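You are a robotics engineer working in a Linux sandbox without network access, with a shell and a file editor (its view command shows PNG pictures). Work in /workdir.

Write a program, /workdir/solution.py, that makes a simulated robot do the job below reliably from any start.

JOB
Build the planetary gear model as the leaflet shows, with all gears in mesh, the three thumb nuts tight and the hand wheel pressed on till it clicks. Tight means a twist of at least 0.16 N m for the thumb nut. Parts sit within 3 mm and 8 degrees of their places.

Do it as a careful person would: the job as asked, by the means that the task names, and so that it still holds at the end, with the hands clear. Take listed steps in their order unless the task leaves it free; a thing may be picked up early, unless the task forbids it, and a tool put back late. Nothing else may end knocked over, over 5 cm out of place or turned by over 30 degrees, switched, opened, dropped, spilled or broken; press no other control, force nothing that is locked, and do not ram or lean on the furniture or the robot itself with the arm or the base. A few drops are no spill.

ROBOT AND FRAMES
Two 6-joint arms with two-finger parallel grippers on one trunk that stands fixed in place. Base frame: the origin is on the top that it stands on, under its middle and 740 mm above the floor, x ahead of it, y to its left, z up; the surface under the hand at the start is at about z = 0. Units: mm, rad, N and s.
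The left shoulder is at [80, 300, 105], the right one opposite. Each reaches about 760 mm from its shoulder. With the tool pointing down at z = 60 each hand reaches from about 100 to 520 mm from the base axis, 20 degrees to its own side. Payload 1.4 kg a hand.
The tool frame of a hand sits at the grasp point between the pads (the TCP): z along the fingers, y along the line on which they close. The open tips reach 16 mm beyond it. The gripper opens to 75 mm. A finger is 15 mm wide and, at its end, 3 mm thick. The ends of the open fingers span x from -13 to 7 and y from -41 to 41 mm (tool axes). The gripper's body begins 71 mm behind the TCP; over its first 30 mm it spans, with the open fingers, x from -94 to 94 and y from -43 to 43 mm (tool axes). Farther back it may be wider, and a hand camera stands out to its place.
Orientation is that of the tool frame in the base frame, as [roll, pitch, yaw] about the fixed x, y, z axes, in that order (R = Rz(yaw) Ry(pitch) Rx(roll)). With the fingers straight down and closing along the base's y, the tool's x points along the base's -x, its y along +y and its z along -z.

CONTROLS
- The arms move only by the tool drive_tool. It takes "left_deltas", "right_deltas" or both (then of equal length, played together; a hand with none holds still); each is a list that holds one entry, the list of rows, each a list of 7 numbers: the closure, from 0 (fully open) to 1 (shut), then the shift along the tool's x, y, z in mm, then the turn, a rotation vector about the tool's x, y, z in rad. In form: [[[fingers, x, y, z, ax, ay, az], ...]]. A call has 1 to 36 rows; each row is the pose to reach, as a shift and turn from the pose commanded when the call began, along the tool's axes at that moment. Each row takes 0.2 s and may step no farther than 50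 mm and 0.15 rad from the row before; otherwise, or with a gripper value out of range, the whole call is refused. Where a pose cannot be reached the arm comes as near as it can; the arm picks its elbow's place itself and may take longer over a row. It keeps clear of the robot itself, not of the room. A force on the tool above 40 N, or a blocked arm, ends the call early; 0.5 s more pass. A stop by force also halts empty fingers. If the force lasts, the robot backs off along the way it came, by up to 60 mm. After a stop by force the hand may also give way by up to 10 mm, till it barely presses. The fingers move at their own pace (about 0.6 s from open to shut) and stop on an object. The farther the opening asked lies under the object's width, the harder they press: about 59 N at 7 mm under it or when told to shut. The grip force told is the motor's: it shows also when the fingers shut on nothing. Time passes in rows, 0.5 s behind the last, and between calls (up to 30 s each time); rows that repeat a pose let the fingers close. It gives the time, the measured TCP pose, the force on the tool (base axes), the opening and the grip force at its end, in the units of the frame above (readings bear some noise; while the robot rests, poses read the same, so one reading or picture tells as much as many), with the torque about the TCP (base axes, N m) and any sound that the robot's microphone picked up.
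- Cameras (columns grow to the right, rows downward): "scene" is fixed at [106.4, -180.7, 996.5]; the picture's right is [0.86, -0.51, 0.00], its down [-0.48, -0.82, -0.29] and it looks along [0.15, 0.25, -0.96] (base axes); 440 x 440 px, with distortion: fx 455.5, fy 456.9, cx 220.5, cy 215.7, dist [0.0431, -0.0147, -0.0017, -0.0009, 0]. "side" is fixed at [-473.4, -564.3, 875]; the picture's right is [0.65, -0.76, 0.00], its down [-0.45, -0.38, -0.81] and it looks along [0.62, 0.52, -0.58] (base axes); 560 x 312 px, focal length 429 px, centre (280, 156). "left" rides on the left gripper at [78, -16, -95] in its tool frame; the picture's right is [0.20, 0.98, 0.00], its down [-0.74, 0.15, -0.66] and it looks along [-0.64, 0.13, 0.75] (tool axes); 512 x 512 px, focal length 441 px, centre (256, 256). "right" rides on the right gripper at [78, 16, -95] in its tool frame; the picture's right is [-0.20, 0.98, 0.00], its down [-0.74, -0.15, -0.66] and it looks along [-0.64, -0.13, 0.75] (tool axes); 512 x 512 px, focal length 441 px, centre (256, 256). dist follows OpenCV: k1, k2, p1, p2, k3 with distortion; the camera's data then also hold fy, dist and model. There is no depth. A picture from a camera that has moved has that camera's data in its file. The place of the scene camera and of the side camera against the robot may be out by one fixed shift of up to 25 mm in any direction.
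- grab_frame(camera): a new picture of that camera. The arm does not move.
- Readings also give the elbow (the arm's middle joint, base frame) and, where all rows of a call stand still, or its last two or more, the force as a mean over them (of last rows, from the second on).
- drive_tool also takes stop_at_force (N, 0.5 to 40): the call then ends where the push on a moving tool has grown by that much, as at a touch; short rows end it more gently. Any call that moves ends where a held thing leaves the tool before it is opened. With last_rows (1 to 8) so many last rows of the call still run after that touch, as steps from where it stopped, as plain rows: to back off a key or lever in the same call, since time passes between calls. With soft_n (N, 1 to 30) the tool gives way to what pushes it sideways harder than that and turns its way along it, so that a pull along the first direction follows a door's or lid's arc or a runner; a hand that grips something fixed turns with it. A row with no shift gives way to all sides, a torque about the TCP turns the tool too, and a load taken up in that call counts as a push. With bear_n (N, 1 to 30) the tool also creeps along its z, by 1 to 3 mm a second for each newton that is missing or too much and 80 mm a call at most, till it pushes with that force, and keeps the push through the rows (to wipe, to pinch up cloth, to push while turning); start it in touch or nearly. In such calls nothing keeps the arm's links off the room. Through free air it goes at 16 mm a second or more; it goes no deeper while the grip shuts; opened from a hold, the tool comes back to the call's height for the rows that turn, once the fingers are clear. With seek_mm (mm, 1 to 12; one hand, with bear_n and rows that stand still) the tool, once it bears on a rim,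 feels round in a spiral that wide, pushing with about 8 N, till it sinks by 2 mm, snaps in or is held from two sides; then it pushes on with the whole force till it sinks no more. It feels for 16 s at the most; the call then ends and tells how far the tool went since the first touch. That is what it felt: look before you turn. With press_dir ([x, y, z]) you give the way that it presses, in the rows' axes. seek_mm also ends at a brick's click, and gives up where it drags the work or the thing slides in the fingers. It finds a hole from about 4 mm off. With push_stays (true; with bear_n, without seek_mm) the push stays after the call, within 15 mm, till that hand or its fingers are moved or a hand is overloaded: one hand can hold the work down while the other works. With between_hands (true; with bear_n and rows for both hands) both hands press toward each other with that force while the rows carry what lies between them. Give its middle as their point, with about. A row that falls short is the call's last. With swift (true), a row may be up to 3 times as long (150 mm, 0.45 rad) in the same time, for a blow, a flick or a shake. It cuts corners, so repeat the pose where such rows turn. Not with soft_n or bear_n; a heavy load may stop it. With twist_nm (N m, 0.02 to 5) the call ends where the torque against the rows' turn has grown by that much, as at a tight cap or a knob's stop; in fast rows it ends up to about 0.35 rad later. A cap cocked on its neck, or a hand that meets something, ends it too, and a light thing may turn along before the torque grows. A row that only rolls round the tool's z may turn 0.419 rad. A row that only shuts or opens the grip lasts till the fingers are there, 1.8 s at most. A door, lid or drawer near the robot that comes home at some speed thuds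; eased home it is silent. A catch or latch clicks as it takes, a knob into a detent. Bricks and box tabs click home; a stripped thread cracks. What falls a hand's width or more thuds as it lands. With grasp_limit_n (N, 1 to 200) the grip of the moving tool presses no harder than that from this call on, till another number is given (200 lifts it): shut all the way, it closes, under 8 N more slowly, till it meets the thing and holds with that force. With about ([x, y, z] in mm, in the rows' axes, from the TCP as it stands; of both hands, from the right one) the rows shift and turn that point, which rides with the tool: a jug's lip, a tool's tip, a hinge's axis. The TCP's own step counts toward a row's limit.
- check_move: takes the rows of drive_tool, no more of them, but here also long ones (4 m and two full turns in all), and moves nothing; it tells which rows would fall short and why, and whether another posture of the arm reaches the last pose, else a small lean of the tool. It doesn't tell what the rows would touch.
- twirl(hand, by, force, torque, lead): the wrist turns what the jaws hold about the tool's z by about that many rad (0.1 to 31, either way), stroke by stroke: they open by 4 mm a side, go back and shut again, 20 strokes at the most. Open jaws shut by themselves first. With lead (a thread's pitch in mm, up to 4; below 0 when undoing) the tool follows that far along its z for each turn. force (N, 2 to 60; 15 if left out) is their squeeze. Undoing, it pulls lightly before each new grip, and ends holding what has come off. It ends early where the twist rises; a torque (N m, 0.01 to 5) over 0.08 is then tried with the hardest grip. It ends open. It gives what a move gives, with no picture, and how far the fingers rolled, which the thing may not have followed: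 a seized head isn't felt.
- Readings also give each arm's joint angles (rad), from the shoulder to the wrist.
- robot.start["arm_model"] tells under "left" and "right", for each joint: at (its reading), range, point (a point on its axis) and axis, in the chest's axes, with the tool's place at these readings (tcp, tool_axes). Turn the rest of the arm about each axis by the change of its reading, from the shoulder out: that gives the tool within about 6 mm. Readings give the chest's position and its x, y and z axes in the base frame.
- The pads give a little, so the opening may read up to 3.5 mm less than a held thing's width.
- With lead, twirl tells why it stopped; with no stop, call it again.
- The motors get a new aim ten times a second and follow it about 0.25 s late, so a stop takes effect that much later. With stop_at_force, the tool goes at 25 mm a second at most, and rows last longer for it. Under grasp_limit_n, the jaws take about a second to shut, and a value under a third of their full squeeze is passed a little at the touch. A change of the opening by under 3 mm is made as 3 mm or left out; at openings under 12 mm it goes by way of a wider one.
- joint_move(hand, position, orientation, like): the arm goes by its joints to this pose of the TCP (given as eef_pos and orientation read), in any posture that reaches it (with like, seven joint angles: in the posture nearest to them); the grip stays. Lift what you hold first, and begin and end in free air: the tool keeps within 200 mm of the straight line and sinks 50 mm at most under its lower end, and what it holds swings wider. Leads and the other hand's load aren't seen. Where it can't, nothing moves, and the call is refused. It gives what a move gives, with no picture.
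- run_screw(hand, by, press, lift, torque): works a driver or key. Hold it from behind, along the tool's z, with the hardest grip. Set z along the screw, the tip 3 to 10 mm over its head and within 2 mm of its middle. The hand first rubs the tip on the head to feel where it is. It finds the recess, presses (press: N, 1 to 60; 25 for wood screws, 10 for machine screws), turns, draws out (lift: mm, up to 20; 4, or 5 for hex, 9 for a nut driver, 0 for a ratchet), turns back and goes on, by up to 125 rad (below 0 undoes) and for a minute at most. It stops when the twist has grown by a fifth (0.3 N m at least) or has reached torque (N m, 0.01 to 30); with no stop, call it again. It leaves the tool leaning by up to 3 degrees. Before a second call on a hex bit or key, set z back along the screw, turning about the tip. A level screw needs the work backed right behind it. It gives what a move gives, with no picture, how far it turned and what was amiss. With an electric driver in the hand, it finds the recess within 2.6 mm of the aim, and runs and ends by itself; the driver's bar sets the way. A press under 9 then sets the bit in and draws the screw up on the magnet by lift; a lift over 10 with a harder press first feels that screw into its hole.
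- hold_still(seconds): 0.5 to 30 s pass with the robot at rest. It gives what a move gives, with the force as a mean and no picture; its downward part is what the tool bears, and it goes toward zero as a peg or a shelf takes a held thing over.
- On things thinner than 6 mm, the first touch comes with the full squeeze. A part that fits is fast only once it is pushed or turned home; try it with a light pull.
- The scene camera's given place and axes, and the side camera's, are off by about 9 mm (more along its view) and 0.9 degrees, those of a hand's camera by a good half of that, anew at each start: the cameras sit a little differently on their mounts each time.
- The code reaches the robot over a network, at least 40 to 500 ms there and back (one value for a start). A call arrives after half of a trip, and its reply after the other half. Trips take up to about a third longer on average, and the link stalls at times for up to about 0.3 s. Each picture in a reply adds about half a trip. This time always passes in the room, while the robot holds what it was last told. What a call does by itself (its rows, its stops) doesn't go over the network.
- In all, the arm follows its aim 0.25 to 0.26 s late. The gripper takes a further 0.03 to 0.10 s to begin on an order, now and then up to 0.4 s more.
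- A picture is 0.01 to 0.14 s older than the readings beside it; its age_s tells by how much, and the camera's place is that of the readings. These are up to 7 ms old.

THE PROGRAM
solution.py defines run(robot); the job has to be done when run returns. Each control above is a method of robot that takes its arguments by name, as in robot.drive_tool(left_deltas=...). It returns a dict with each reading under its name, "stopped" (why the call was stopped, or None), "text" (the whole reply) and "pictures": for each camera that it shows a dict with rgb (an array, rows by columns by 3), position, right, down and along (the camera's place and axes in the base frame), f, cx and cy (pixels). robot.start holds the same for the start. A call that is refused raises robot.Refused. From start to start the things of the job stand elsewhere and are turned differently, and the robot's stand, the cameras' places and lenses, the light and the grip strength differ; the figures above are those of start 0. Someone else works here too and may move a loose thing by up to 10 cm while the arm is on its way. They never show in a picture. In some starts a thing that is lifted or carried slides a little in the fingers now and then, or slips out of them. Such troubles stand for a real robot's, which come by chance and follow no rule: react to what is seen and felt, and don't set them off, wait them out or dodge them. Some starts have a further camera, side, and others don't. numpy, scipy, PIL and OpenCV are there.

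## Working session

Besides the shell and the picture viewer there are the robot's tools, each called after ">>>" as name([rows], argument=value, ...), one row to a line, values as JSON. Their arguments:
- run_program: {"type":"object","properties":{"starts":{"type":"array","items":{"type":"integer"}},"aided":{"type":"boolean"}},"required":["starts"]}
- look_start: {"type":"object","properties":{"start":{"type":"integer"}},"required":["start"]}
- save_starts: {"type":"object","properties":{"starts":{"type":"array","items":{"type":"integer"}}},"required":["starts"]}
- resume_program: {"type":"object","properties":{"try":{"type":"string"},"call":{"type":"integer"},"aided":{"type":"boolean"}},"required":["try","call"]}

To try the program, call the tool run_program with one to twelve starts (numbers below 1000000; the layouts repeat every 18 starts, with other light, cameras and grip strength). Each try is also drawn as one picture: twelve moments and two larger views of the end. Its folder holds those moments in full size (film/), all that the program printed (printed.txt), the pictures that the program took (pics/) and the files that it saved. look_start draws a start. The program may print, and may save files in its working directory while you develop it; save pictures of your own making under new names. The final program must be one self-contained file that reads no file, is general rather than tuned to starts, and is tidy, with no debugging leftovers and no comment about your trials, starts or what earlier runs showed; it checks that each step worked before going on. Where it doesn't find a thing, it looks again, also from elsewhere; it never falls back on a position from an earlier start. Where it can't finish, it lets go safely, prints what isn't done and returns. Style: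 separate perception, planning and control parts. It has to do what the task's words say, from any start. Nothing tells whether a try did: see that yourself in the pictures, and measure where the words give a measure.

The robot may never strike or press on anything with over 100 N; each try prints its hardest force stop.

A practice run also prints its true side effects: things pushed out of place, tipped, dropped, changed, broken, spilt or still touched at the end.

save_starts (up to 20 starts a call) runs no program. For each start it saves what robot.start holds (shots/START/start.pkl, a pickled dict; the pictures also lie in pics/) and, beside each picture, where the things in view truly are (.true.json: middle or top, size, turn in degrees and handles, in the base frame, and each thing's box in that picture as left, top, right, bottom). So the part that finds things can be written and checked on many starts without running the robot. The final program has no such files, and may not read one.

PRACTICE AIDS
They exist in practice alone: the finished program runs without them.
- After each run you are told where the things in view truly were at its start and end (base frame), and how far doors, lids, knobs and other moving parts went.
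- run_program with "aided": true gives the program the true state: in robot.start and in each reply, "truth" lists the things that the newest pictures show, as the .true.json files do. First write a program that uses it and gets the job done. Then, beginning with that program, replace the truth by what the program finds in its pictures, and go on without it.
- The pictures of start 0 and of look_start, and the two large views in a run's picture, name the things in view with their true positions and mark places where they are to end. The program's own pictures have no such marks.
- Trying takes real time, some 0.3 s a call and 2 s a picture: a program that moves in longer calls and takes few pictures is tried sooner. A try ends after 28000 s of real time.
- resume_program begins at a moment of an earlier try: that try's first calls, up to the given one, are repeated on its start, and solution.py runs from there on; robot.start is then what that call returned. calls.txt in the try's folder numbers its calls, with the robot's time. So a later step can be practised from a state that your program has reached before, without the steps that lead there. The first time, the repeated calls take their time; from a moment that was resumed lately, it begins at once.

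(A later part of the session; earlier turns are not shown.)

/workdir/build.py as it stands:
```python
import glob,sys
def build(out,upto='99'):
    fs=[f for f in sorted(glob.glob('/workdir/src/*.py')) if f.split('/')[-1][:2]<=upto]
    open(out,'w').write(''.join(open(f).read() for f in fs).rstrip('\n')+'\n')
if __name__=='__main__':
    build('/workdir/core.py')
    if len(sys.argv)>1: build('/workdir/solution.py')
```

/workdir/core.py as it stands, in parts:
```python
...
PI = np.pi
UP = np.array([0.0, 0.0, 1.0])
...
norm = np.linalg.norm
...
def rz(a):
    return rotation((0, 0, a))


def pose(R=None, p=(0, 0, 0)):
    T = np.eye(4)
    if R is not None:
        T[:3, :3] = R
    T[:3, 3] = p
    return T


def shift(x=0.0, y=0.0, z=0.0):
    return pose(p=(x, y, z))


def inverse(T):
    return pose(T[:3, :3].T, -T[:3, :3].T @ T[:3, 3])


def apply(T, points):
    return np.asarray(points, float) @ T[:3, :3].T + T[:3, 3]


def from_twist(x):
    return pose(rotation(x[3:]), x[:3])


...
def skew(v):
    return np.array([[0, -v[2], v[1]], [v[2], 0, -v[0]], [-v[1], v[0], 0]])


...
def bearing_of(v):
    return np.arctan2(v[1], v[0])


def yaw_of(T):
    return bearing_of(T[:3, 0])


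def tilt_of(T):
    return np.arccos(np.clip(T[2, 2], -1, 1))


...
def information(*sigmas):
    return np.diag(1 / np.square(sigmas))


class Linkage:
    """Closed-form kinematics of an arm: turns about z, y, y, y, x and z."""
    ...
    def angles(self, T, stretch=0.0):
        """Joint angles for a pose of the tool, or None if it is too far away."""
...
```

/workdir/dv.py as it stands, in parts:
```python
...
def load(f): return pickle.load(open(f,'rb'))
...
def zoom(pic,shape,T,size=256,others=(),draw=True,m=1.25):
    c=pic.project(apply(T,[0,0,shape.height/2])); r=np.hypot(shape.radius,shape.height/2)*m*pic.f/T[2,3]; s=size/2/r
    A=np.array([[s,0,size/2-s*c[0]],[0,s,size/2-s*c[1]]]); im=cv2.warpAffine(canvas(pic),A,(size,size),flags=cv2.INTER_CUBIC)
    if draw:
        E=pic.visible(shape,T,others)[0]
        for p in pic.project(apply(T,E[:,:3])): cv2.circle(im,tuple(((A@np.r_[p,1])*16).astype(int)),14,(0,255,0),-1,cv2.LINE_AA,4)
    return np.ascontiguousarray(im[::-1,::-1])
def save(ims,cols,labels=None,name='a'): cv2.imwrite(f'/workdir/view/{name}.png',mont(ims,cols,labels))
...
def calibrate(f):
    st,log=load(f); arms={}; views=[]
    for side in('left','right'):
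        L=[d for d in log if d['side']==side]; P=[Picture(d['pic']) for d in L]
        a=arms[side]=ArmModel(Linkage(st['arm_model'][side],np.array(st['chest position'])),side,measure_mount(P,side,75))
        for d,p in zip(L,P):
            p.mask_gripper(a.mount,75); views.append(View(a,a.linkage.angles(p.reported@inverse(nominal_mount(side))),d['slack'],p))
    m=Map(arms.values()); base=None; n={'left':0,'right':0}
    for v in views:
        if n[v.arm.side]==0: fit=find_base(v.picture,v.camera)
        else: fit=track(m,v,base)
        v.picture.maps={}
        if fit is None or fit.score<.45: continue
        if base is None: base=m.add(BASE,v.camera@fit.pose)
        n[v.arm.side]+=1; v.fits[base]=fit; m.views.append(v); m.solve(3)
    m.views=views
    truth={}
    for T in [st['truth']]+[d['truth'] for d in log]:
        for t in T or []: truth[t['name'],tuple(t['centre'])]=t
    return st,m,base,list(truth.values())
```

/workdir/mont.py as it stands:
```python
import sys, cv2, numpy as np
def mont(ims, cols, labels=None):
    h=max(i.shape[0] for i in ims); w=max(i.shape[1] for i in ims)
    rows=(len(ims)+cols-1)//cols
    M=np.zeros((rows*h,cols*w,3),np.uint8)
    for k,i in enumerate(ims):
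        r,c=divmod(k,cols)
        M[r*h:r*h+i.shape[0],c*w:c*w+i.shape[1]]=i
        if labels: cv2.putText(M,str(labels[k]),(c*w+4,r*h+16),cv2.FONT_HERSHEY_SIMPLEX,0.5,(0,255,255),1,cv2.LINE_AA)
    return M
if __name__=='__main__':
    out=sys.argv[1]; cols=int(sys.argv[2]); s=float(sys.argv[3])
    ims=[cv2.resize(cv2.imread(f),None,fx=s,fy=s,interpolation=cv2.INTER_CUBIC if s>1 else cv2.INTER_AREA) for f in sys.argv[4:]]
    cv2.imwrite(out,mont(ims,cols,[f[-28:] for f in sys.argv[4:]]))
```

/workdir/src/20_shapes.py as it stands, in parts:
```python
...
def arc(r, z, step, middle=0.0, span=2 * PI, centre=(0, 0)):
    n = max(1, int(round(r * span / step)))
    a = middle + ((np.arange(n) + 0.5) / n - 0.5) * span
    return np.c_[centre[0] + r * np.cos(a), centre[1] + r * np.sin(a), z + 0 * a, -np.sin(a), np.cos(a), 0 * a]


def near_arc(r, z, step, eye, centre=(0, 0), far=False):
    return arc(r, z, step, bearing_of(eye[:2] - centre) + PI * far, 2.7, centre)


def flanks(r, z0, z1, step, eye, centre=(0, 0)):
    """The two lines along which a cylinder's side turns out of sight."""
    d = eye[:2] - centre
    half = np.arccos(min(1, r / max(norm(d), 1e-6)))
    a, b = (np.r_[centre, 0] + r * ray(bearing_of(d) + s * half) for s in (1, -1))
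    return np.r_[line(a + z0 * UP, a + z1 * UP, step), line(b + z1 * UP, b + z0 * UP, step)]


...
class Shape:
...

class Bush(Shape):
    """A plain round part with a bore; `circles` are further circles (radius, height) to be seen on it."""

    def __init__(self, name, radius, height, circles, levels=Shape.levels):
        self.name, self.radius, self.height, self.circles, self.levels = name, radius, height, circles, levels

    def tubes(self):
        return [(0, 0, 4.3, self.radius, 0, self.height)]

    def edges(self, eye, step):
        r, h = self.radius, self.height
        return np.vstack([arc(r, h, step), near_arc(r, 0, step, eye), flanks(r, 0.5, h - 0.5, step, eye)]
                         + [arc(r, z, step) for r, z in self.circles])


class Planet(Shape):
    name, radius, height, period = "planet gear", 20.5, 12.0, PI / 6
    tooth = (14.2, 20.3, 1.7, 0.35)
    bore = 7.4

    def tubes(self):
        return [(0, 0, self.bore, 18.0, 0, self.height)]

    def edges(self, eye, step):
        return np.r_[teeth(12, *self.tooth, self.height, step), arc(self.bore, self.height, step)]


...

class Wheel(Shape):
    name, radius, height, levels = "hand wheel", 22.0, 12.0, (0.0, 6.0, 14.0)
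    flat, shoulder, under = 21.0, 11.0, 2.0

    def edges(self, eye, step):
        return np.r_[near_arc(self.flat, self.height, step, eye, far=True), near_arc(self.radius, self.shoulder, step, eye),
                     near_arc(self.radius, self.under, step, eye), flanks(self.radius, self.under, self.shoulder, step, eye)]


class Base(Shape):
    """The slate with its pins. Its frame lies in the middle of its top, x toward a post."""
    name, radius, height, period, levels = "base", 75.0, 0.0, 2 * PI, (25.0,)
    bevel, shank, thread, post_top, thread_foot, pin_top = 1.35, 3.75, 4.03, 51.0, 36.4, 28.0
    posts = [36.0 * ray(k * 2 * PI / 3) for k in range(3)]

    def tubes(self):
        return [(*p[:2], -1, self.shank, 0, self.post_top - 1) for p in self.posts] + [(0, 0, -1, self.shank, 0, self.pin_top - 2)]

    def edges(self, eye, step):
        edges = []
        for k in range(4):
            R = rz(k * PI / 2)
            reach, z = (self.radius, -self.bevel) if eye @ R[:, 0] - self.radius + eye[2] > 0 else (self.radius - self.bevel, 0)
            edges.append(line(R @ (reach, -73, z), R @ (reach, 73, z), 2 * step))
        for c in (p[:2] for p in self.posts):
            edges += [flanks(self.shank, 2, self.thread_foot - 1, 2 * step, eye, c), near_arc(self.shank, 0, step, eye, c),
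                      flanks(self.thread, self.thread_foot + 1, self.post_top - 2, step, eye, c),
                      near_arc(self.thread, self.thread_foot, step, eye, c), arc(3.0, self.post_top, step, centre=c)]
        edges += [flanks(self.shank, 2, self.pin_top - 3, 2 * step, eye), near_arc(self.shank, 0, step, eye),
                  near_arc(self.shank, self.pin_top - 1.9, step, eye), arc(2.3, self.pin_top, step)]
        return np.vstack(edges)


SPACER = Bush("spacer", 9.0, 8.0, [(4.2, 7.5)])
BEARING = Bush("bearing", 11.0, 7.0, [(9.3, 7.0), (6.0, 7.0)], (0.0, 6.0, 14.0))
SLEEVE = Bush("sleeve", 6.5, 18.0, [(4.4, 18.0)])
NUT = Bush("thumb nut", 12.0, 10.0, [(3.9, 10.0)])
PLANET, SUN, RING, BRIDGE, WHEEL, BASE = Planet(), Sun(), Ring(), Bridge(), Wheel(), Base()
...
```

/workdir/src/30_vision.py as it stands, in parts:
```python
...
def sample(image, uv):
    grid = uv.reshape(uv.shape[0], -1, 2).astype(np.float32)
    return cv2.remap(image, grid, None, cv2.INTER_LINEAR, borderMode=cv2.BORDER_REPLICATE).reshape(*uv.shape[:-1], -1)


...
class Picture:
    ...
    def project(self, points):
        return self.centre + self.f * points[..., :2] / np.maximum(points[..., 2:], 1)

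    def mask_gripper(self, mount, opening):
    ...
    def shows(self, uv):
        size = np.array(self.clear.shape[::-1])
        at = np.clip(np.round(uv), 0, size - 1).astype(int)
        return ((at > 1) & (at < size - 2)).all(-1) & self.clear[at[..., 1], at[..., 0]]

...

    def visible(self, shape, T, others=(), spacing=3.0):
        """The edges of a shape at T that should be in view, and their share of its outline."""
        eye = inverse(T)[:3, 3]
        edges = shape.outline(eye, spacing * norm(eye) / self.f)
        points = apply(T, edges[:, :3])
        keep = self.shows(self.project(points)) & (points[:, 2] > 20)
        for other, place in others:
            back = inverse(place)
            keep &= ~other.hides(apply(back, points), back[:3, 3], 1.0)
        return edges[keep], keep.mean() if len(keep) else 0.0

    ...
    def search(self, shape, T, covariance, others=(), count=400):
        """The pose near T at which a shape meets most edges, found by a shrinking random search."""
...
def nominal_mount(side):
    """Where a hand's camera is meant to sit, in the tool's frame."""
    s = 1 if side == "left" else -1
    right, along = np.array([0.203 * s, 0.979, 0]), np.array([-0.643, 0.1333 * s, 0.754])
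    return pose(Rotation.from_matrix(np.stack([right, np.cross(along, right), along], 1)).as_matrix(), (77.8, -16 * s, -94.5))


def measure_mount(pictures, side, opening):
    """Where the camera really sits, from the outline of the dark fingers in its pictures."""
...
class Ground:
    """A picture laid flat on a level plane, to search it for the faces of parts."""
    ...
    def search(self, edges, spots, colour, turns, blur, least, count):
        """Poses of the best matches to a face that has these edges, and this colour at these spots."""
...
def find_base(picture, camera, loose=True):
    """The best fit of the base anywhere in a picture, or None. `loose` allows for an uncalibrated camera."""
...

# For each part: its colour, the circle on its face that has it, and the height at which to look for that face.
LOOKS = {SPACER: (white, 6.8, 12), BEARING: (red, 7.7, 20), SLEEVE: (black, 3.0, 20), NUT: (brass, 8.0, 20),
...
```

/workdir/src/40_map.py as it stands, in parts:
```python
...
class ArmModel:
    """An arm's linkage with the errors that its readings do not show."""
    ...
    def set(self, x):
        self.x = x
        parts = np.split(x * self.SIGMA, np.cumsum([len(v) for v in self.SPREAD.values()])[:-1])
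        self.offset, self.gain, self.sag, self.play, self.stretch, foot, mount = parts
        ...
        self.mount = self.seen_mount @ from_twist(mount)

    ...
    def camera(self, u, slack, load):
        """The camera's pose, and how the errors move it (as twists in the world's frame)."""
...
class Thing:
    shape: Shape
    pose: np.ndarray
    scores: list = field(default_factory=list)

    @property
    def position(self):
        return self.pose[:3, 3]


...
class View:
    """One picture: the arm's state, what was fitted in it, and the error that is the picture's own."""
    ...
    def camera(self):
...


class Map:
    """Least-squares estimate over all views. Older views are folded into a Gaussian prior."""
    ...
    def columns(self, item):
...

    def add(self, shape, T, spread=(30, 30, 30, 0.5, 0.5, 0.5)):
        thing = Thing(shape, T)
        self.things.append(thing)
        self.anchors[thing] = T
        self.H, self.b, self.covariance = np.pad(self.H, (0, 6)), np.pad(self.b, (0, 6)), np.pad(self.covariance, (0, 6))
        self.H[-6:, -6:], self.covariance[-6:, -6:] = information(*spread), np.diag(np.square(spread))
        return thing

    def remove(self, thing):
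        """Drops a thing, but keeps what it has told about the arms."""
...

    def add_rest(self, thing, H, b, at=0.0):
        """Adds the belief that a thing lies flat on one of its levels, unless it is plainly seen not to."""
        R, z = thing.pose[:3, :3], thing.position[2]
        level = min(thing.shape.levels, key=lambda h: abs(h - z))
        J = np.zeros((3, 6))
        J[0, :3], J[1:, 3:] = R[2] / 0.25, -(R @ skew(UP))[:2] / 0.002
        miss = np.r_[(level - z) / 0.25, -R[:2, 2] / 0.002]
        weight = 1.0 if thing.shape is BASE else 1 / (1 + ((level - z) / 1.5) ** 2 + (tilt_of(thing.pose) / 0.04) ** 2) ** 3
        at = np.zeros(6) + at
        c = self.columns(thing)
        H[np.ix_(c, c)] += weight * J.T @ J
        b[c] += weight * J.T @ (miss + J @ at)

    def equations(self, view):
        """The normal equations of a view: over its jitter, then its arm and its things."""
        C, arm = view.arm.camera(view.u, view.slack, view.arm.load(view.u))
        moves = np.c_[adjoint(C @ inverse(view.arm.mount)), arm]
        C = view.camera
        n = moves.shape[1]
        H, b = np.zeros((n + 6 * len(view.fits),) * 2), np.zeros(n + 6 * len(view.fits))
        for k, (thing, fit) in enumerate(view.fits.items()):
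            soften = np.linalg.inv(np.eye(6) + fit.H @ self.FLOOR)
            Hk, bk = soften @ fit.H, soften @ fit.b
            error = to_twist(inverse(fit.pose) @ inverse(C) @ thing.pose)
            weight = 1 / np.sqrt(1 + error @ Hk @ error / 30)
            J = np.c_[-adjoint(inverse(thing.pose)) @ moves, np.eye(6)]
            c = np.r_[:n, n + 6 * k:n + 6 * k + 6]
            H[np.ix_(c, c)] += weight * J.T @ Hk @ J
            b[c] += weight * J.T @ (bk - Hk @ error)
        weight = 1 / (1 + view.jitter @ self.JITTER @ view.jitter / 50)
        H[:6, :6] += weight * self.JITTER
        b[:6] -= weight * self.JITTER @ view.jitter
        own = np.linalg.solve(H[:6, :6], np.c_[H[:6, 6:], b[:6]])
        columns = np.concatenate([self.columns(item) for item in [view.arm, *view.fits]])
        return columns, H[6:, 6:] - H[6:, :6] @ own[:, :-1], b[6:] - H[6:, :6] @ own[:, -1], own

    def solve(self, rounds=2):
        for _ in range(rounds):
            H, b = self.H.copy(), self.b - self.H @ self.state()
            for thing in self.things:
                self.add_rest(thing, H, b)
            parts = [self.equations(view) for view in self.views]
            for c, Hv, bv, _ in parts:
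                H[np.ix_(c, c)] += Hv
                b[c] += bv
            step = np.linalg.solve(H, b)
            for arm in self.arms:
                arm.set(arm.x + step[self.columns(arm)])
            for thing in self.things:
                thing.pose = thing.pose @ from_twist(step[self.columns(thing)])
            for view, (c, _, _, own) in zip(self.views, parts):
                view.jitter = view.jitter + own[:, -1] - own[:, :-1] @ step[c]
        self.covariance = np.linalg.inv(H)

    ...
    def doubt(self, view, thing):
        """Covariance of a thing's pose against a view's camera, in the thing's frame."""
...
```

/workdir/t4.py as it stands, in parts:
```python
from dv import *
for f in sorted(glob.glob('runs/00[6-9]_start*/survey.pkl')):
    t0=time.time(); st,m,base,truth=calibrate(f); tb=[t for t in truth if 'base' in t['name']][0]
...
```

View /workdir/view/a.png

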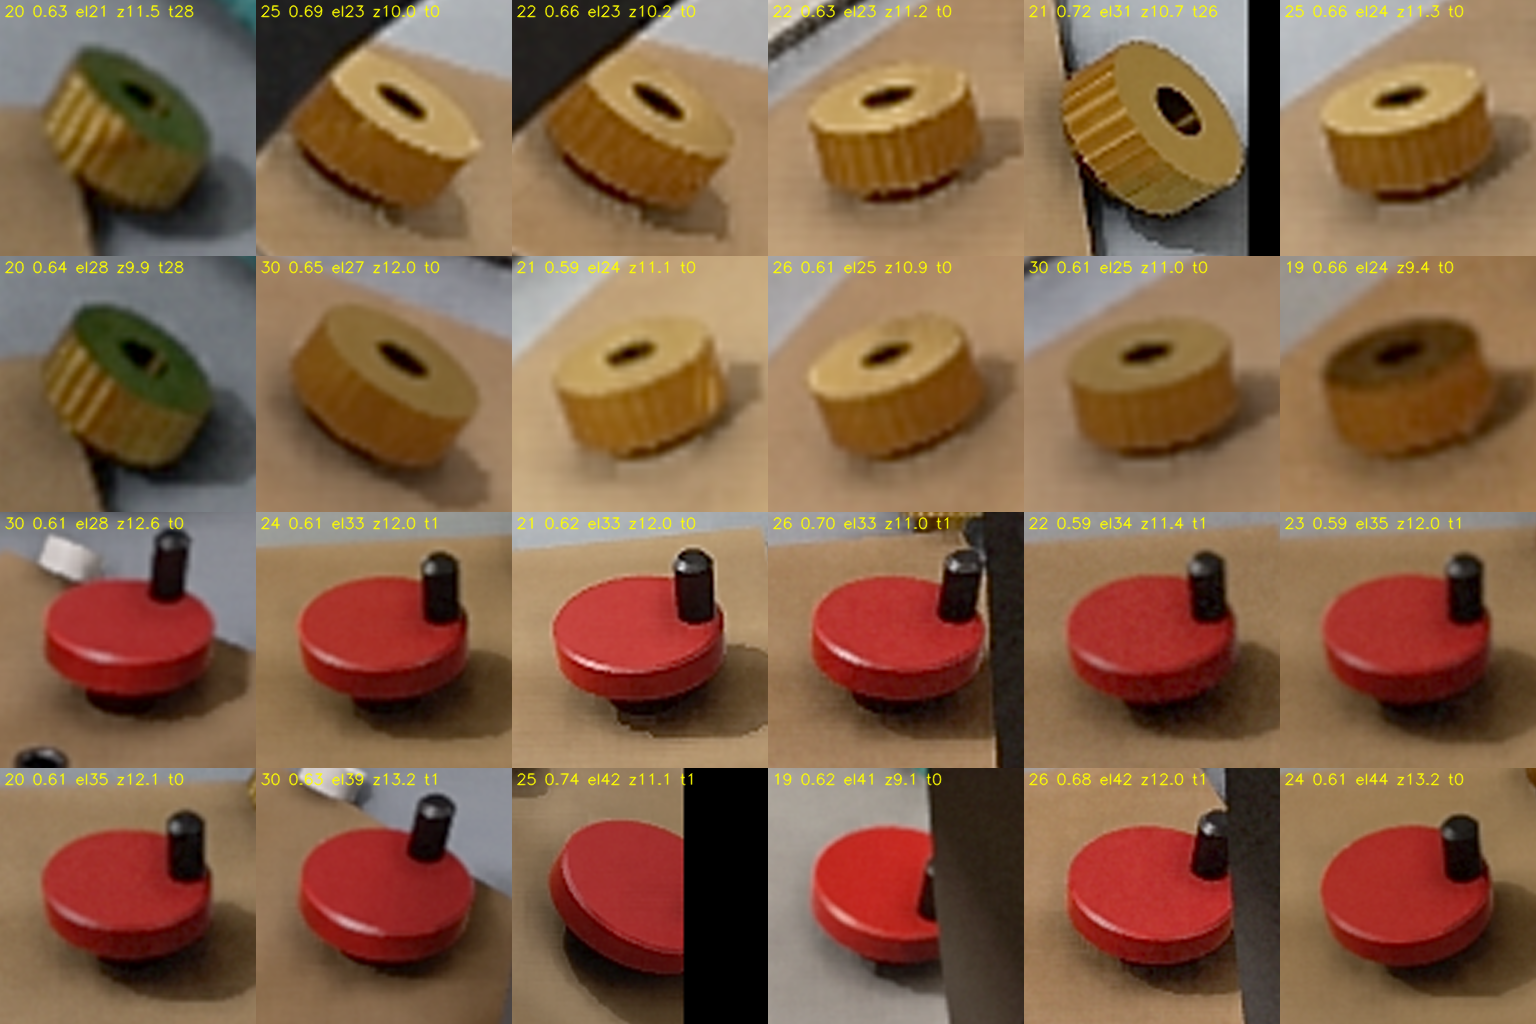

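```bash
cd /workdir
python3 - <<'E'
p='src/20_shapes.py'; s=open(p).read()
a=s.index('class Bush'); b=s.index('class Planet')
s=s[:a]+'''class Bush(Shape):
    """A round part with a bore. Its full width begins at `foot`; `circles` (radius, height) are seen on it."""

    def __init__(self, name, radius, height, circles, foot=0.0, levels=Shape.levels):
        self.name, self.radius, self.height = name, radius, height
        self.circles, self.foot, self.levels = circles, foot, levels

    def tubes(self):
        return [(0, 0, 4.3, self.radius, self.foot, self.height)]

    def edges(self, eye, step):
        r, h = self.radius, self.height
        return np.vstack([arc(r, h, step), near_arc(r, self.foot, step, eye), flanks(r, self.foot + 0.5, h - 0.5, step, eye)]
                         + [arc(r, z, step) for r, z in self.circles])


'''+s[b:]
a=s.index('class Wheel'); b=s.index('class Base')
s=s[:a]+'''class Wheel(Shape):
    name, radius, height, foot = "hand wheel", 22.0, 18.0, 9.0
    flat, shoulder = 21.0, 17.0

    def tubes(self):
        return [(0, 0, -1, self.radius, self.foot, self.height), (0, 0, -1, 10.0, 0, self.foot)]

    def edges(self, eye, step):
        return np.r_[near_arc(self.flat, self.height, step, eye, far=True), near_arc(self.radius, self.shoulder, step, eye),
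                     near_arc(self.radius, self.foot, step, eye), flanks(self.radius, self.foot, self.shoulder, step, eye)]


'''+s[b:]
s=s.replace("(6.0, 7.0)], (0.0, 6.0, 14.0))","(6.0, 7.0)], levels=(0.0, 6.0, 14.0))").replace('12.0, 10.0, [(3.9, 10.0)])','12.0, 15.0, [(3.9, 15.0)], foot=5.0)')
open(p,'w').write(s)
p='src/30_vision.py'; s=open(p).read()
a=s.index('# For each part: its colour'); 
s=s[:a]+'''# For each part, the large ones first: the colour of its face, the radius of a circle there
# that has this colour, and the height at which to look for the face.
LOOKS = {RING: (blue, 62.0, 26), BRIDGE: (any_colour, 13.0, 26), WHEEL: (red, 14.0, 26), SUN: (red, 12.0, 12),
         PLANET: (yellow, 11.0, 12), BEARING: (red, 7.7, 20), NUT: (brass, 8.0, 20), SPACER: (white, 6.8, 12),
         SLEEVE: (black, 3.0, 20)}


def face_height(shape):
    return shape.face or shape.height


def colour_match(picture, shape, T):
    """How well a shape at T (in the camera's frame) has its colour, from 0 to 1."""
    colour, radius, _ = LOOKS[shape]
    spots = arc(radius, face_height(shape), radius / 4)
    if shape in (NUT, SLEEVE):
        colour = yellow if shape is NUT else black
        spots = arc(shape.radius, (shape.foot + shape.height) / 2, 1.0, bearing_of(inverse(T)[:3, 3]), 1.8)
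    uv = picture.project(apply(T, spots[:, :3]))
    uv = uv[picture.shows(uv)]
    return float(colour(sample(picture.image, uv[None])).mean()) if len(uv) else 0.5


def steepness(T):
    """The sine of the angle at which the camera looks down on the face of a shape at T."""
    return inverse(T)[2, 3] / norm(T[:3, 3])


def fit_shape(picture, shape, T, covariance, others=()):
    """Fits a shape that is believed to be at T, with this covariance."""
    covariance = np.array(covariance)
    if not shape.period:
        covariance[5] = covariance[:, 5] = 0
        covariance[5, 5] = 1e-8
    start = picture.search(shape, T, covariance, others)
    fit = picture.fit(shape, start, np.linalg.inv(covariance), (3, 2, 2), others, T)
    if steepness(fit.pose) < 0.25 or shape in LOOKS and colour_match(picture, shape, fit.pose) < 0.4:
        fit.score *= 0.5
    return fit


def detect(picture, camera, shapes, wanted, others=()):
    """Finds parts of these shapes that `others` do not account for, at poses for which `wanted` holds."""
    grounds, found, others = {}, [], list(others)
    for shape in (s for s in LOOKS if s in shapes):
        colour, radius, z = LOOKS[shape]
        grain = 2.0 if shape.radius > 21 else 1.25
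        if (z, grain) not in grounds:
            grounds[z, grain] = Ground(picture, camera, z, grain)
        edges = shape.edges(1000 * UP, 1.0)
        edges = edges[np.abs(edges[:, 2] - face_height(shape) + 0.7) < 0.8]
        edges = edges[np.linspace(0, len(edges) - 1, 48).astype(int)]
        turns = np.arange(0, shape.period, PI / 24) if shape.period else [0.0]
        for T in grounds[z, grain].search(edges, arc(radius, 0, radius / 2)[:, :3], colour, turns, 2, 0.2, 7):
            T = T @ shift(z=-face_height(shape))
            start = inverse(camera) @ T
            if not wanted(shape, T) or picture.visible(shape, start, others, slop=2.5)[1] < 0.5:
                continue
            sight = (T[:3, 3] - camera[:3, 3]) @ T[:3, :3] / (camera[2, 3] - z)
            covariance = np.diag([1.5, 1.5, 1.0, 0.015, 0.015, 0.1]) ** 2 + np.pad(25 * np.outer(sight, sight), (0, 3))
            fit = fit_shape(picture, shape, start, covariance, others)
            if fit.score < 0.66:
                leaning = fit_shape(picture, shape, start, covariance + np.diag([2, 2, 2, 0.2, 0.2, 0]) ** 2, others)
                fit = leaning if leaning.score > fit.score + 0.08 else fit
            if fit.score > 0.5 and fit.seen > 0.6 and wanted(shape, camera @ fit.pose):
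                found.append((shape, fit))
                others.append((shape, fit.pose))
    return found

'''
s=s.replace("def visible(self, shape, T, others=(), spacing=3.0):","def visible(self, shape, T, others=(), spacing=3.0, slop=1.0):").replace("back[:3, 3], 1.0)","back[:3, 3], slop)")
open(p,'w').write(s)
E
cat > src/45_scene.py <<'E'

class Scene:
    """Keeps track of the base and of the loose parts through the views of both hands."""

    def __init__(self, arms):
        self.map = Map(arms)
        self.base = None
        self.mounted = []       # (shape, pose in the base's frame)
        self.calibrated = set()

    @property
    def parts(self):
        return [thing for thing in self.map.things if thing is not self.base]

    def bodies(self, but=None):
        """Everything known to stand about, as (shape, pose)."""
        bodies = [(t.shape, t.pose) for t in self.map.things if t is not but and (t is self.base or trust(t) > 0)]
        return bodies + [(shape, self.base.pose @ T) for shape, T in self.mounted]

    def in_front(self, view, but=None, extra=()):
        """The bodies near a view's line of sight, in the camera's frame."""
        back = inverse(view.camera)
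        bodies = [(shape, back @ T) for shape, T in [*self.bodies(but), *extra]]
        return [(shape, T) for shape, T in bodies if T[2, 3] > 0 and (np.abs(T[:2, 3]) < 0.6 * T[2, 3] + 1.5 * shape.radius).all()]

    def track(self, view, thing, extra=(), least=0.6):
        """Fits a known thing where it should be in a view. None if it is not in sight."""
        T = inverse(view.camera) @ thing.pose
        if norm(T[:3, 3]) > (600 if thing is self.base else 450) or steepness(T) < 0.3:
            return None
        others = self.in_front(view, thing, extra)
        if view.picture.visible(thing.shape, T, others)[1] < least:
            return None
        return fit_shape(view.picture, thing.shape, T, 4 * self.map.doubt(view, thing), others)

    def observe(self, view, extra=()):
        """Refines the map with a view."""
        if view not in self.map.views:
            self.map.views.append(view)
        if view.arm not in self.calibrated:
            fit = find_base(view.picture, view.camera)
            if fit is None:
                return
            self.base = self.base or self.map.add(BASE, view.camera @ fit.pose)
            view.fits[self.base] = fit
            self.calibrated.add(view.arm)
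            self.map.solve(4)
        for group in ([self.base], self.parts):
            for thing in (t for t in group if t not in view.fits):
                fit = self.track(view, thing, extra, 0.4 if thing is self.base else 0.6)
                if fit:
                    thing.scores[id(view)] = fit.score
                    if fit.score > 0.45:
                        view.fits[thing] = fit
            self.map.solve(1)

    def explore(self, view, shapes):
        """Adds the parts of these shapes that a view shows and the map lacks."""
        def wanted(shape, T):
            known = any(t.shape is shape and norm(t.position[:2] - T[:2, 3]) < 1.5 * shape.radius for t in self.parts)
            return not known and -10 < T[2, 3] < 32 and tilt_of(T) < 0.8 and -50 < T[0, 3] < 620

        for shape, fit in detect(view.picture, view.camera, shapes, wanted, self.in_front(view)):
            thing = self.map.add(shape, view.camera @ fit.pose, (10, 10, 10, 0.2, 0.2, 0.2))
            thing.scores[id(view)], view.fits[thing] = fit.score, fit
        self.map.solve(2)

    def discard(self, thing):
        for view in self.map.views:
            view.fits.pop(thing, None)
        self.map.remove(thing)

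    def weed(self):
        """Checks all parts against all open views, and drops those that these do not bear out."""
        for view in self.map.views:
            self.observe(view)
            view.picture.maps.clear()
        kept = []
        for thing in sorted(self.parts, key=trust, reverse=True):
            clash = any(RING not in (t.shape, thing.shape) and BRIDGE not in (t.shape, thing.shape)
                        and norm(t.position - thing.position) < 0.8 * (t.shape.radius + thing.shape.radius) for t in kept)
            if trust(thing) > 0 and not clash:
                kept.append(thing)
            else:
                self.discard(thing)


def trust(thing):
    """The evidence that a part is where the map has it."""
    return sum(max(score - 0.5, -0.12) for score in thing.scores.values())

E
sed -i 's/    scores: list = field(default_factory=list)/    scores: dict = field(default_factory=dict)/' src/40_map.py
python3 build.py
cat > t9.py <<'E'
from dv import *
def process(f):
    st,log=load(f); arms={}; views=[]
    for side in('left','right'):
        L=[d for d in log if d['side']==side]; P=[Picture(d['pic']) for d in L]
        a=arms[side]=ArmModel(Linkage(st['arm_model'][side],np.array(st['chest position'])),side,measure_mount(P,side,75))
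        for d,p in zip(L,P):
            p.mask_gripper(a.mount,75); views.append(View(a,a.linkage.angles(p.reported@inverse(nominal_mount(side))),d['slack'],p))
    S=Scene(arms.values()); t0=time.time()
    for v in views: S.observe(v); v.picture.maps.clear()
    t1=time.time()
    for v in views:
        if v.arm in S.calibrated: S.observe(v); S.explore(v,LOOKS); v.picture.maps.clear()
    n=len(S.parts); t2=time.time(); S.weed()
    truth={}
    for T in [st['truth']]+[d['truth'] for d in log]:
        for t in T or []: truth[t['name'],tuple(t['centre'])]=t
    tb=[t for t in truth.values() if 'base' in t['name']][0]; W=S.base.pose@inverse(pose(rz(np.radians(tb['yaw']+90)),[*tb['centre'][:2],25]))
    out='%s t %.0f %.0f %.0f cand %d\n'%(f[5:16],t1-t0,t2-t1,time.time()-t2,n)
    N={SPACER:4,BEARING:3,SLEEVE:3,NUT:3,PLANET:3}
    for s in LOOKS:
        L=sorted([t for t in S.parts if t.shape is s],key=trust,reverse=True)
        if len(L)!=N.get(s,1) or min(map(trust,L))<.25 or max(tilt_of(t.pose) for t in L)>.05 or (s in(NUT,WHEEL) and '-v' in sys.argv):
            out+='   %s %d/%d '%(s.name,len(L),N.get(s,1))+' '.join('(%.0f,%.0f,%.1f t%.0f|%.2f/%d)'%(*(inverse(W)@t.pose)[:3,3],np.degrees(tilt_of(t.pose)),trust(t),len(t.scores)) for t in L)+'\n'
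    o=[(v.picture.frame,v.picture.clear,v.camera,v.arm.side,[(t.shape.name,t.pose,f) for t,f in v.fits.items()]) for v in views]
    pickle.dump((o,[(t.shape.name,t.pose) for t in S.map.things],W,list(truth.values())),open(f.replace('survey','fitted'),'wb'))
    return out
if __name__=='__main__':
    from multiprocessing import Pool
    cv2.setNumThreads(1)
    for o in Pool(2).imap(process,sorted(glob.glob(sys.argv[1]+'/survey.pkl'))): print(o,end='')
E
export OMP_NUM_THREADS=1 OPENBLAS_NUM_THREADS=1; python3 t9.py 'runs/00[6-9]*' -v
```

```text
006_start18 t 3 36 3 cand 25
   ring gear 1/1 (422,441,6.6 t0|0.16/1)
   hand wheel 1/1 (373,-246,10.0 t35|0.11/4)
   sun gear 1/1 (227,368,-0.6 t9|0.03/2)
   planet gear 3/3 (292,348,6.4 t0|0.91/6) (292,419,6.6 t0|0.23/4) (293,524,5.6 t12|0.06/2)
   thumb nut 3/3 (318,-231,5.2 t33|0.71/4) (509,-238,0.1 t0|0.53/3) (455,-125,5.5 t0|0.45/4)
006_start30 t 3 37 4 cand 29
   hand wheel 1/1 (369,-138,9.7 t0|0.67/4)
   planet gear 3/3 (243,398,6.3 t0|0.99/6) (241,467,10.9 t0|0.12/2) (271,579,-2.5 t16|0.04/1)
   thumb nut 4/3 (405,-77,4.7 t0|0.39/3) (405,45,5.6 t0|0.32/2) (404,-16,5.5 t0|0.22/2) (625,312,-6.5 t2|0.21/1)
   spacer 4/4 (229,-16,5.4 t0|2.22/8) (229,-76,5.4 t0|1.63/6) (47,-155,-0.8 t0|0.58/3) (427,-184,4.5 t29|0.32/3)
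   sleeve 4/3 (345,-17,5.4 t0|2.18/10) (345,-77,5.6 t0|1.45/7) (251,-188,-0.4 t0|0.93/4) (600,190,-0.0 t0|0.01/1)
007_start19 t 4 38 4 cand 21
   hand wheel 1/1 (426,-389,5.2 t0|0.58/3)
   sun gear 1/1 (135,192,4.9 t0|0.20/3)
   planet gear 3/3 (340,237,6.0 t0|1.04/8) (291,321,6.6 t0|0.66/3) (289,393,9.4 t0|0.08/2)
   thumb nut 3/3 (456,-165,4.7 t0|0.42/4) (456,-225,5.5 t0|0.27/4) (455,-104,5.9 t0|0.25/1)
007_start20 t 3 37 4 cand 23
   hand wheel 1/1 (420,-288,9.5 t0|0.47/4)
   sun gear 1/1 (161,222,5.0 t0|0.19/2)
   planet gear 3/3 (361,232,6.3 t0|1.21/6) (292,321,6.6 t0|0.84/3) (290,393,10.0 t0|0.17/2)
   bearing 3/3 (338,-106,13.1 t0|1.17/11) (338,-226,13.4 t0|0.44/3) (338,-166,13.2 t0|0.18/5)
   thumb nut 3/3 (456,-226,5.3 t0|0.58/5) (483,-334,4.0 t28|0.50/3) (455,-104,5.9 t0|0.16/1)
007_start21 t 3 38 4 cand 26
   hand wheel 1/1 (422,-287,9.4 t0|0.49/3)
   planet gear 3/3 (368,233,6.3 t0|1.58/7) (290,320,6.8 t0|0.99/4) (289,391,9.8 t0|0.14/2)
   thumb nut 3/3 (333,-335,2.7 t25|0.96/4) (457,-223,5.8 t0|0.16/1) (456,-103,6.0 t0|0.11/1)
   spacer 4/4 (281,-166,5.6 t0|1.51/6) (282,-226,5.5 t0|1.43/5) (258,-328,5.5 t0|1.27/4) (281,-106,5.7 t0|0.23/1)
007_start22 t 4 38 4 cand 22
   hand wheel 1/1 (420,-287,9.4 t1|0.26/3)
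   thumb nut 3/3 (455,-225,5.0 t0|0.58/5) (454,-164,5.8 t0|0.20/1) (454,-104,5.9 t0|0.18/1)
   spacer 3/4 (279,-165,5.5 t0|1.02/5) (279,-225,5.6 t0|0.96/5) (369,-340,-0.5 t0|0.85/5)
007_start23 t 4 40 4 cand 23
   hand wheel 1/1 (418,-289,9.5 t1|0.30/3)
   sun gear 1/1 (153,302,0.3 t0|0.02/1)
   bearing 3/3 (337,-106,13.3 t0|0.98/11) (337,-166,13.1 t0|0.48/8) (337,-226,13.1 t0|0.20/5)
   thumb nut 3/3 (455,-107,4.6 t0|0.64/9) (454,-227,4.8 t0|0.34/5) (484,-343,5.0 t0|0.20/1)
   spacer 4/4 (278,-226,5.3 t0|1.09/6) (278,-286,5.4 t0|0.67/3) (279,-104,5.3 t0|0.22/1) (278,-164,5.1 t0|0.21/1)
007_start24 t 4 40 4 cand 24
   hand wheel 1/1 (418,-288,9.4 t1|0.42/3)
   sun gear 1/1 (196,294,5.9 t0|0.00/1)
   bearing 3/3 (337,-105,13.3 t0|0.70/8) (336,-225,13.3 t0|0.47/5) (337,-165,13.3 t0|0.21/6)
   thumb nut 3/3 (453,-226,5.2 t0|0.80/5) (454,-166,4.9 t0|0.39/4) (473,-340,5.2 t0|0.16/1)
   spacer 4/4 (279,-105,5.3 t0|1.71/8) (278,-225,5.2 t0|1.20/5) (200,-337,4.1 t0|0.52/2) (279,-165,5.0 t0|0.18/1)
007_start25 t 4 40 3 cand 24
   hand wheel 1/1 (370,-187,9.7 t0|0.56/3)
   planet gear 3/3 (244,419,6.6 t0|0.89/3) (245,348,6.2 t0|0.67/4) (243,491,6.3 t0|0.19/2)
   thumb nut 3/3 (405,-125,5.3 t0|0.87/5) (405,-64,6.1 t0|0.39/2) (406,-5,5.3 t0|0.32/2)
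   spacer 4/4 (230,-65,6.0 t0|2.20/8) (286,-227,5.8 t0|1.55/5) (230,-125,5.9 t0|1.52/6) (243,-228,5.7 t0|0.23/1)
007_start26 t 4 35 3 cand 23
   hand wheel 1/1 (417,-387,10.1 t0|0.89/5)
   thumb nut 3/3 (453,-325,5.7 t0|0.72/5) (498,-425,7.3 t25|0.17/1) (453,-204,6.4 t0|0.14/2)
```

```bash
cd /workdir
python3 - <<'E'
p='src/40_map.py'; s=open(p).read()
a=s.index('    def add_rest('); b=s.index('    def equations(')
s=s[:a]+'''    def add_rest(self, thing, H, b, at=np.zeros(6)):
        """Adds the belief that a thing lies flat on its level; `at` is the state in which it has its present pose."""
        if thing.level is not None:
            R = thing.pose[:3, :3]
            J = np.zeros((3, 6))
            J[0, :3], J[1:, 3:] = R[2] / 0.25, -(R @ skew(UP))[:2] / 0.002
            miss = np.r_[(thing.level - thing.position[2]) / 0.25, -R[:2, 2] / 0.002]
            c = self.columns(thing)
            H[np.ix_(c, c)] += J.T @ J
            b[c] += J.T @ (miss + J @ at)

    def choose_levels(self, H, b):
        """Decides from the pictures alone which parts lie flat, and on what."""
        covariance = np.linalg.inv(H)
        step = covariance @ b
        for thing in (t for t in self.things if t.shape is not BASE):
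            c = self.columns(thing)
            T = thing.pose @ from_twist(step[c])
            doubt = np.sqrt(np.diag(covariance)[c])
            level = min(thing.shape.levels, key=lambda z: abs(z - T[2, 3]))
            flat = doubt[2] < 1.3 and abs(level - T[2, 3]) < 2 and tilt_of(T) < 0.035 + 2 * min(norm(doubt[3:5]), 0.025)
            thing.level = level if flat else None

'''+s[b:]
s=s.replace('''            for thing in self.things:
                self.add_rest(thing, H, b)
            parts =''','''            parts =''').replace('''            step = np.linalg.solve(H, b)
''','''            for thing in (t for t in self.things if t.shape is BASE):
                self.add_rest(thing, H, b)
            self.choose_levels(H, b)
            for thing in (t for t in self.things if t.shape is not BASE):
                self.add_rest(thing, H, b)
            step = np.linalg.solve(H, b)
''').replace('''    scores: dict = field(default_factory=dict)
''','''    level: float = None     # the height of what it lies flat on, if that is known
    scores: dict = field(default_factory=dict)
''').replace("thing = Thing(shape, T)","thing = Thing(shape, T, BASE.levels[0] if shape is BASE else None)")
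open(p,'w').write(s)
p='src/45_scene.py'; s=open(p).read()
s=s.replace("        return fit_shape(view.picture, thing.shape, T, 4 * self.map.doubt(view, thing), others)","""        covariance = 4 * self.map.doubt(view, thing) + np.diag([1.5, 1.5, 1.5, 0.01, 0.01, 0.01]) ** 2 * (thing is not self.base)
        return fit_shape(view.picture, thing.shape, T, covariance, others)""")
open(p,'w').write(s)
p='src/20_shapes.py'; s=open(p).read()
s=s.replace('22.0, 18.0, 9.0','22.0, 22.0, 13.0').replace('21.0, 17.0','21.0, 21.0')
open(p,'w').write(s)
E
python3 build.py
cat > conv.py <<'E'
from dv import *
for d,s in (('003_start5',5),):
    log=[]; last={}
    for f in sorted(glob.glob(f'runs/004_start{s}/snap*.pkl'))+sorted(glob.glob(f'runs/{d}/snap*.pkl')):
        x=load(f); side=x['side']
        if x['read'][side+'_grip_width']<74: continue
        q=np.array(x['read'][side+'_joint angles'])[[0,1,3,4,5,6]]*([-1,1,1,1,1,1] if side=='left' else [1,1,1,1,-1,-1])
        log.append(dict(side=side,pic=x['pic'],slack=np.sign(q-last.get(side,q)),tag='',truth=x['truth'])); last[side]=q
    st=load(f'shots/{s}/start.pkl'); st['truth']=[t for t in log[0]['truth']]+log[5]['truth']
    pickle.dump((st,log),open(f'runs/{d}/survey.pkl','wb'))
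E
python3 conv.py; export OMP_NUM_THREADS=1 OPENBLAS_NUM_THREADS=1; python3 t9.py 'runs/00[3-9]*' > o.txt; head -8 o.txt
cat > geo1.py <<'E'
from dv import *
SH={s.name:s for s in (SPACER,BEARING,SLEEVE,NUT,PLANET,SUN,RING,BRIDGE,WHEEL,BASE)}
V={}
for f in sorted(glob.glob('runs/00[3-9]_start*/fitted.pkl')):
    for fr,clear,C,side,fits in load(f)[0]:
        for n,X,fit in fits:
            lv=min(SH[n].levels,key=lambda z:abs(z-X[2,3]))
            if tilt_of(X)<.02 and abs(lv-X[2,3])<1.5 and fit.seen>.7: V.setdefault(n,[]).append((fit.pose[2,3],fr,clear,C,X,lv,fit))
def getset(s,k):
    if isinstance(k,str): return (lambda:getattr(s,k)),(lambda v:setattr(s,k,v))
    if k[0]=='tooth':
        o=Planet if s in(PLANET,SUN) else s
        def st(v): t=list(o.tooth); t[k[1]]=v; o.tooth=tuple(t)
        return (lambda:o.tooth[k[1]]),st
    def st(v): t=list(s.circles[k[1]]); t[k[2]]=v; s.circles[k[1]]=tuple(t)
    return (lambda:s.circles[k[1]][k[2]]),st
T4=[('tooth',i) for i in range(4)]
P={'spacer':['radius','foot',('c',0,0),('c',0,1)],'bearing':['radius','foot',('c',0,0),('c',1,0)],'sleeve':['radius','foot',('c',0,0),('c',0,1)],'thumb nut':['radius','foot',('c',0,0),('c',0,1)],
 'planet gear':T4+['bore'],'sun gear':['shaft','shoulder','stub','crown','face','height'],'ring gear':T4+['radius'],'bridge':['span','end','crotch','hole','bore'],'hand wheel':['radius','flat','shoulder','foot']}
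for n in sys.argv[1:] or P:
    s=SH[n]; L=sorted(V[n],key=lambda v:v[0])[:24]; pics=[]
    for d,fr,clear,C,X,lv,fit in L:
        p=Picture(fr); p.clear=clear; X=X.copy(); X[2,3]=lv; X[:3,:3]=rz(yaw_of(X)); T=inverse(C)@X
        pr=information(2,2,.4,.003,.003,.05 if s.period else 1e-4); pics.append([p,fit_shape(p,s,T,np.linalg.inv(pr)).pose,T,pr])
    def score(keep=False):
        tot=[]
        for q in pics:
            f=q[0].fit(s,q[1],q[3],(2,2),mean=q[2]); tot.append(f.score)
            if keep: q[1]=f.pose
        return np.mean(tot)
    s0=score()
    for step in (.5,.3,.15):
        for k in P[n]:
            g,st=getset(s,k); v0=g(); xs=np.arange(-3,4)*step; ys=[]
            for x in xs: st(v0+x); ys.append(score())
            i=int(np.argmax(ys)); i=min(max(i,1),5); c=np.polyfit(xs[i-1:i+2],ys[i-1:i+2],2); st(v0+(np.clip(-c[1]/2/c[0],xs[i-1],xs[i+1]) if c[0]<0 else xs[np.argmax(ys)])); s1=score(True)
    dz=[(inverse(q[2])@q[0].fit(s,q[1],information(5,5,5,.003,.003,.05 if s.period else 1e-4),(2,2)).pose)[2,3] for q in pics]
    print(n,'d %.0f-%.0f'%(L[0][0],L[-1][0]),'%.3f->%.3f'%(s0,s1),{str(k):round(float(getset(s,k)[0]()),2) for k in P[n]},'dz %.2f +- %.2f'%(np.mean(dz),np.std(dz)))
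    pickle.dump([zoom(q[0],s,q[1],384,m=1.1) for q in pics[:2]],open('view/z_%s.pkl'%n,'wb'))
E
python3 geo1.py spacer bearing sleeve 'thumb nut' 'hand wheel' bridge & python3 geo1.py 'planet gear' 'sun gear' 'ring gear'; wait; python3 -c "
from dv import *
save([load(f)[0] for f in sorted(glob.glob('view/z_*.pkl'))]+[load(f)[1] for f in ('view/z_sun gear.pkl','view/z_hand wheel.pkl','view/z_spacer.pkl')],4)"
```

```text
003_start5/ t 8 103 18 cand 22
   sun gear 0/1 
   thumb nut 3/3 (455,-106,5.0 t0|3.47/38) (454,-226,5.3 t0|1.26/16) (485,-340,2.5 t6|0.28/1)
   sleeve 4/3 (395,-106,6.0 t0|5.68/48) (395,-166,6.1 t0|2.69/29) (394,-226,6.3 t0|1.07/12) (398,-236,0.0 t0|0.38/9)
006_start18 t 3 36 4 cand 24
   ring gear 1/1 (422,441,6.7 t0|0.16/1)
   hand wheel 1/1 (375,-245,6.3 t34|0.20/4)
   sun gear 1/1 (227,368,-0.5 t9|0.05/2)
planet gear d 136-239 0.702->0.798 {"('tooth', 0)": 14.42, "('tooth', 1)": 20.15, "('tooth', 2)": 1.85, "('tooth', 3)": 0.69, 'bore': 7.44} dz -0.25 +- 0.65
sun gear d 201-395 0.620->0.635 {'shaft': 7.9, 'shoulder': 37.77, 'stub': 4.9, 'crown': 3.64, 'face': 11.87, 'height': 45.77} dz -1.02 +- 1.72
ring gear d 234-391 0.696->0.756 {"('tooth', 0)": 57.21, "('tooth', 1)": 53.61, "('tooth', 2)": 2.62, "('tooth', 3)": 1.05, 'radius': 66.03} dz -0.54 +- 0.31
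spacer d 123-214 0.764->0.794 {'radius': 9.1, 'foot': 0.2, "('c', 0, 0)": 4.08, "('c', 0, 1)": 7.34} dz 0.09 +- 0.96
bearing d 122-207 0.741->0.748 {'radius': 11.07, 'foot': -0.08, "('c', 0, 0)": 9.3, "('c', 1, 0)": 6.01} dz 0.14 +- 0.73
sleeve d 129-222 0.696->0.720 {'radius': 6.49, 'foot': -0.01, "('c', 0, 0)": 4.6, "('c', 0, 1)": 18.14} dz 0.28 +- 0.99
thumb nut d 156-279 0.678->0.706 {'radius': 12.19, 'foot': 5.16, "('c', 0, 0)": 3.96, "('c', 0, 1)": 15.1} dz 0.00 +- 0.48
hand wheel d 159-378 0.633->0.644 {'radius': 21.83, 'flat': 21.35, 'shoulder': 21.34, 'foot': 13.41} dz -0.07 +- 0.56
bridge d 143-318 0.725->0.761 {'span': 35.89, 'end': 10.99, 'crotch': 17.21, 'hole': 4.14, 'bore': 8.29} dz 0.00 +- 0.41
```

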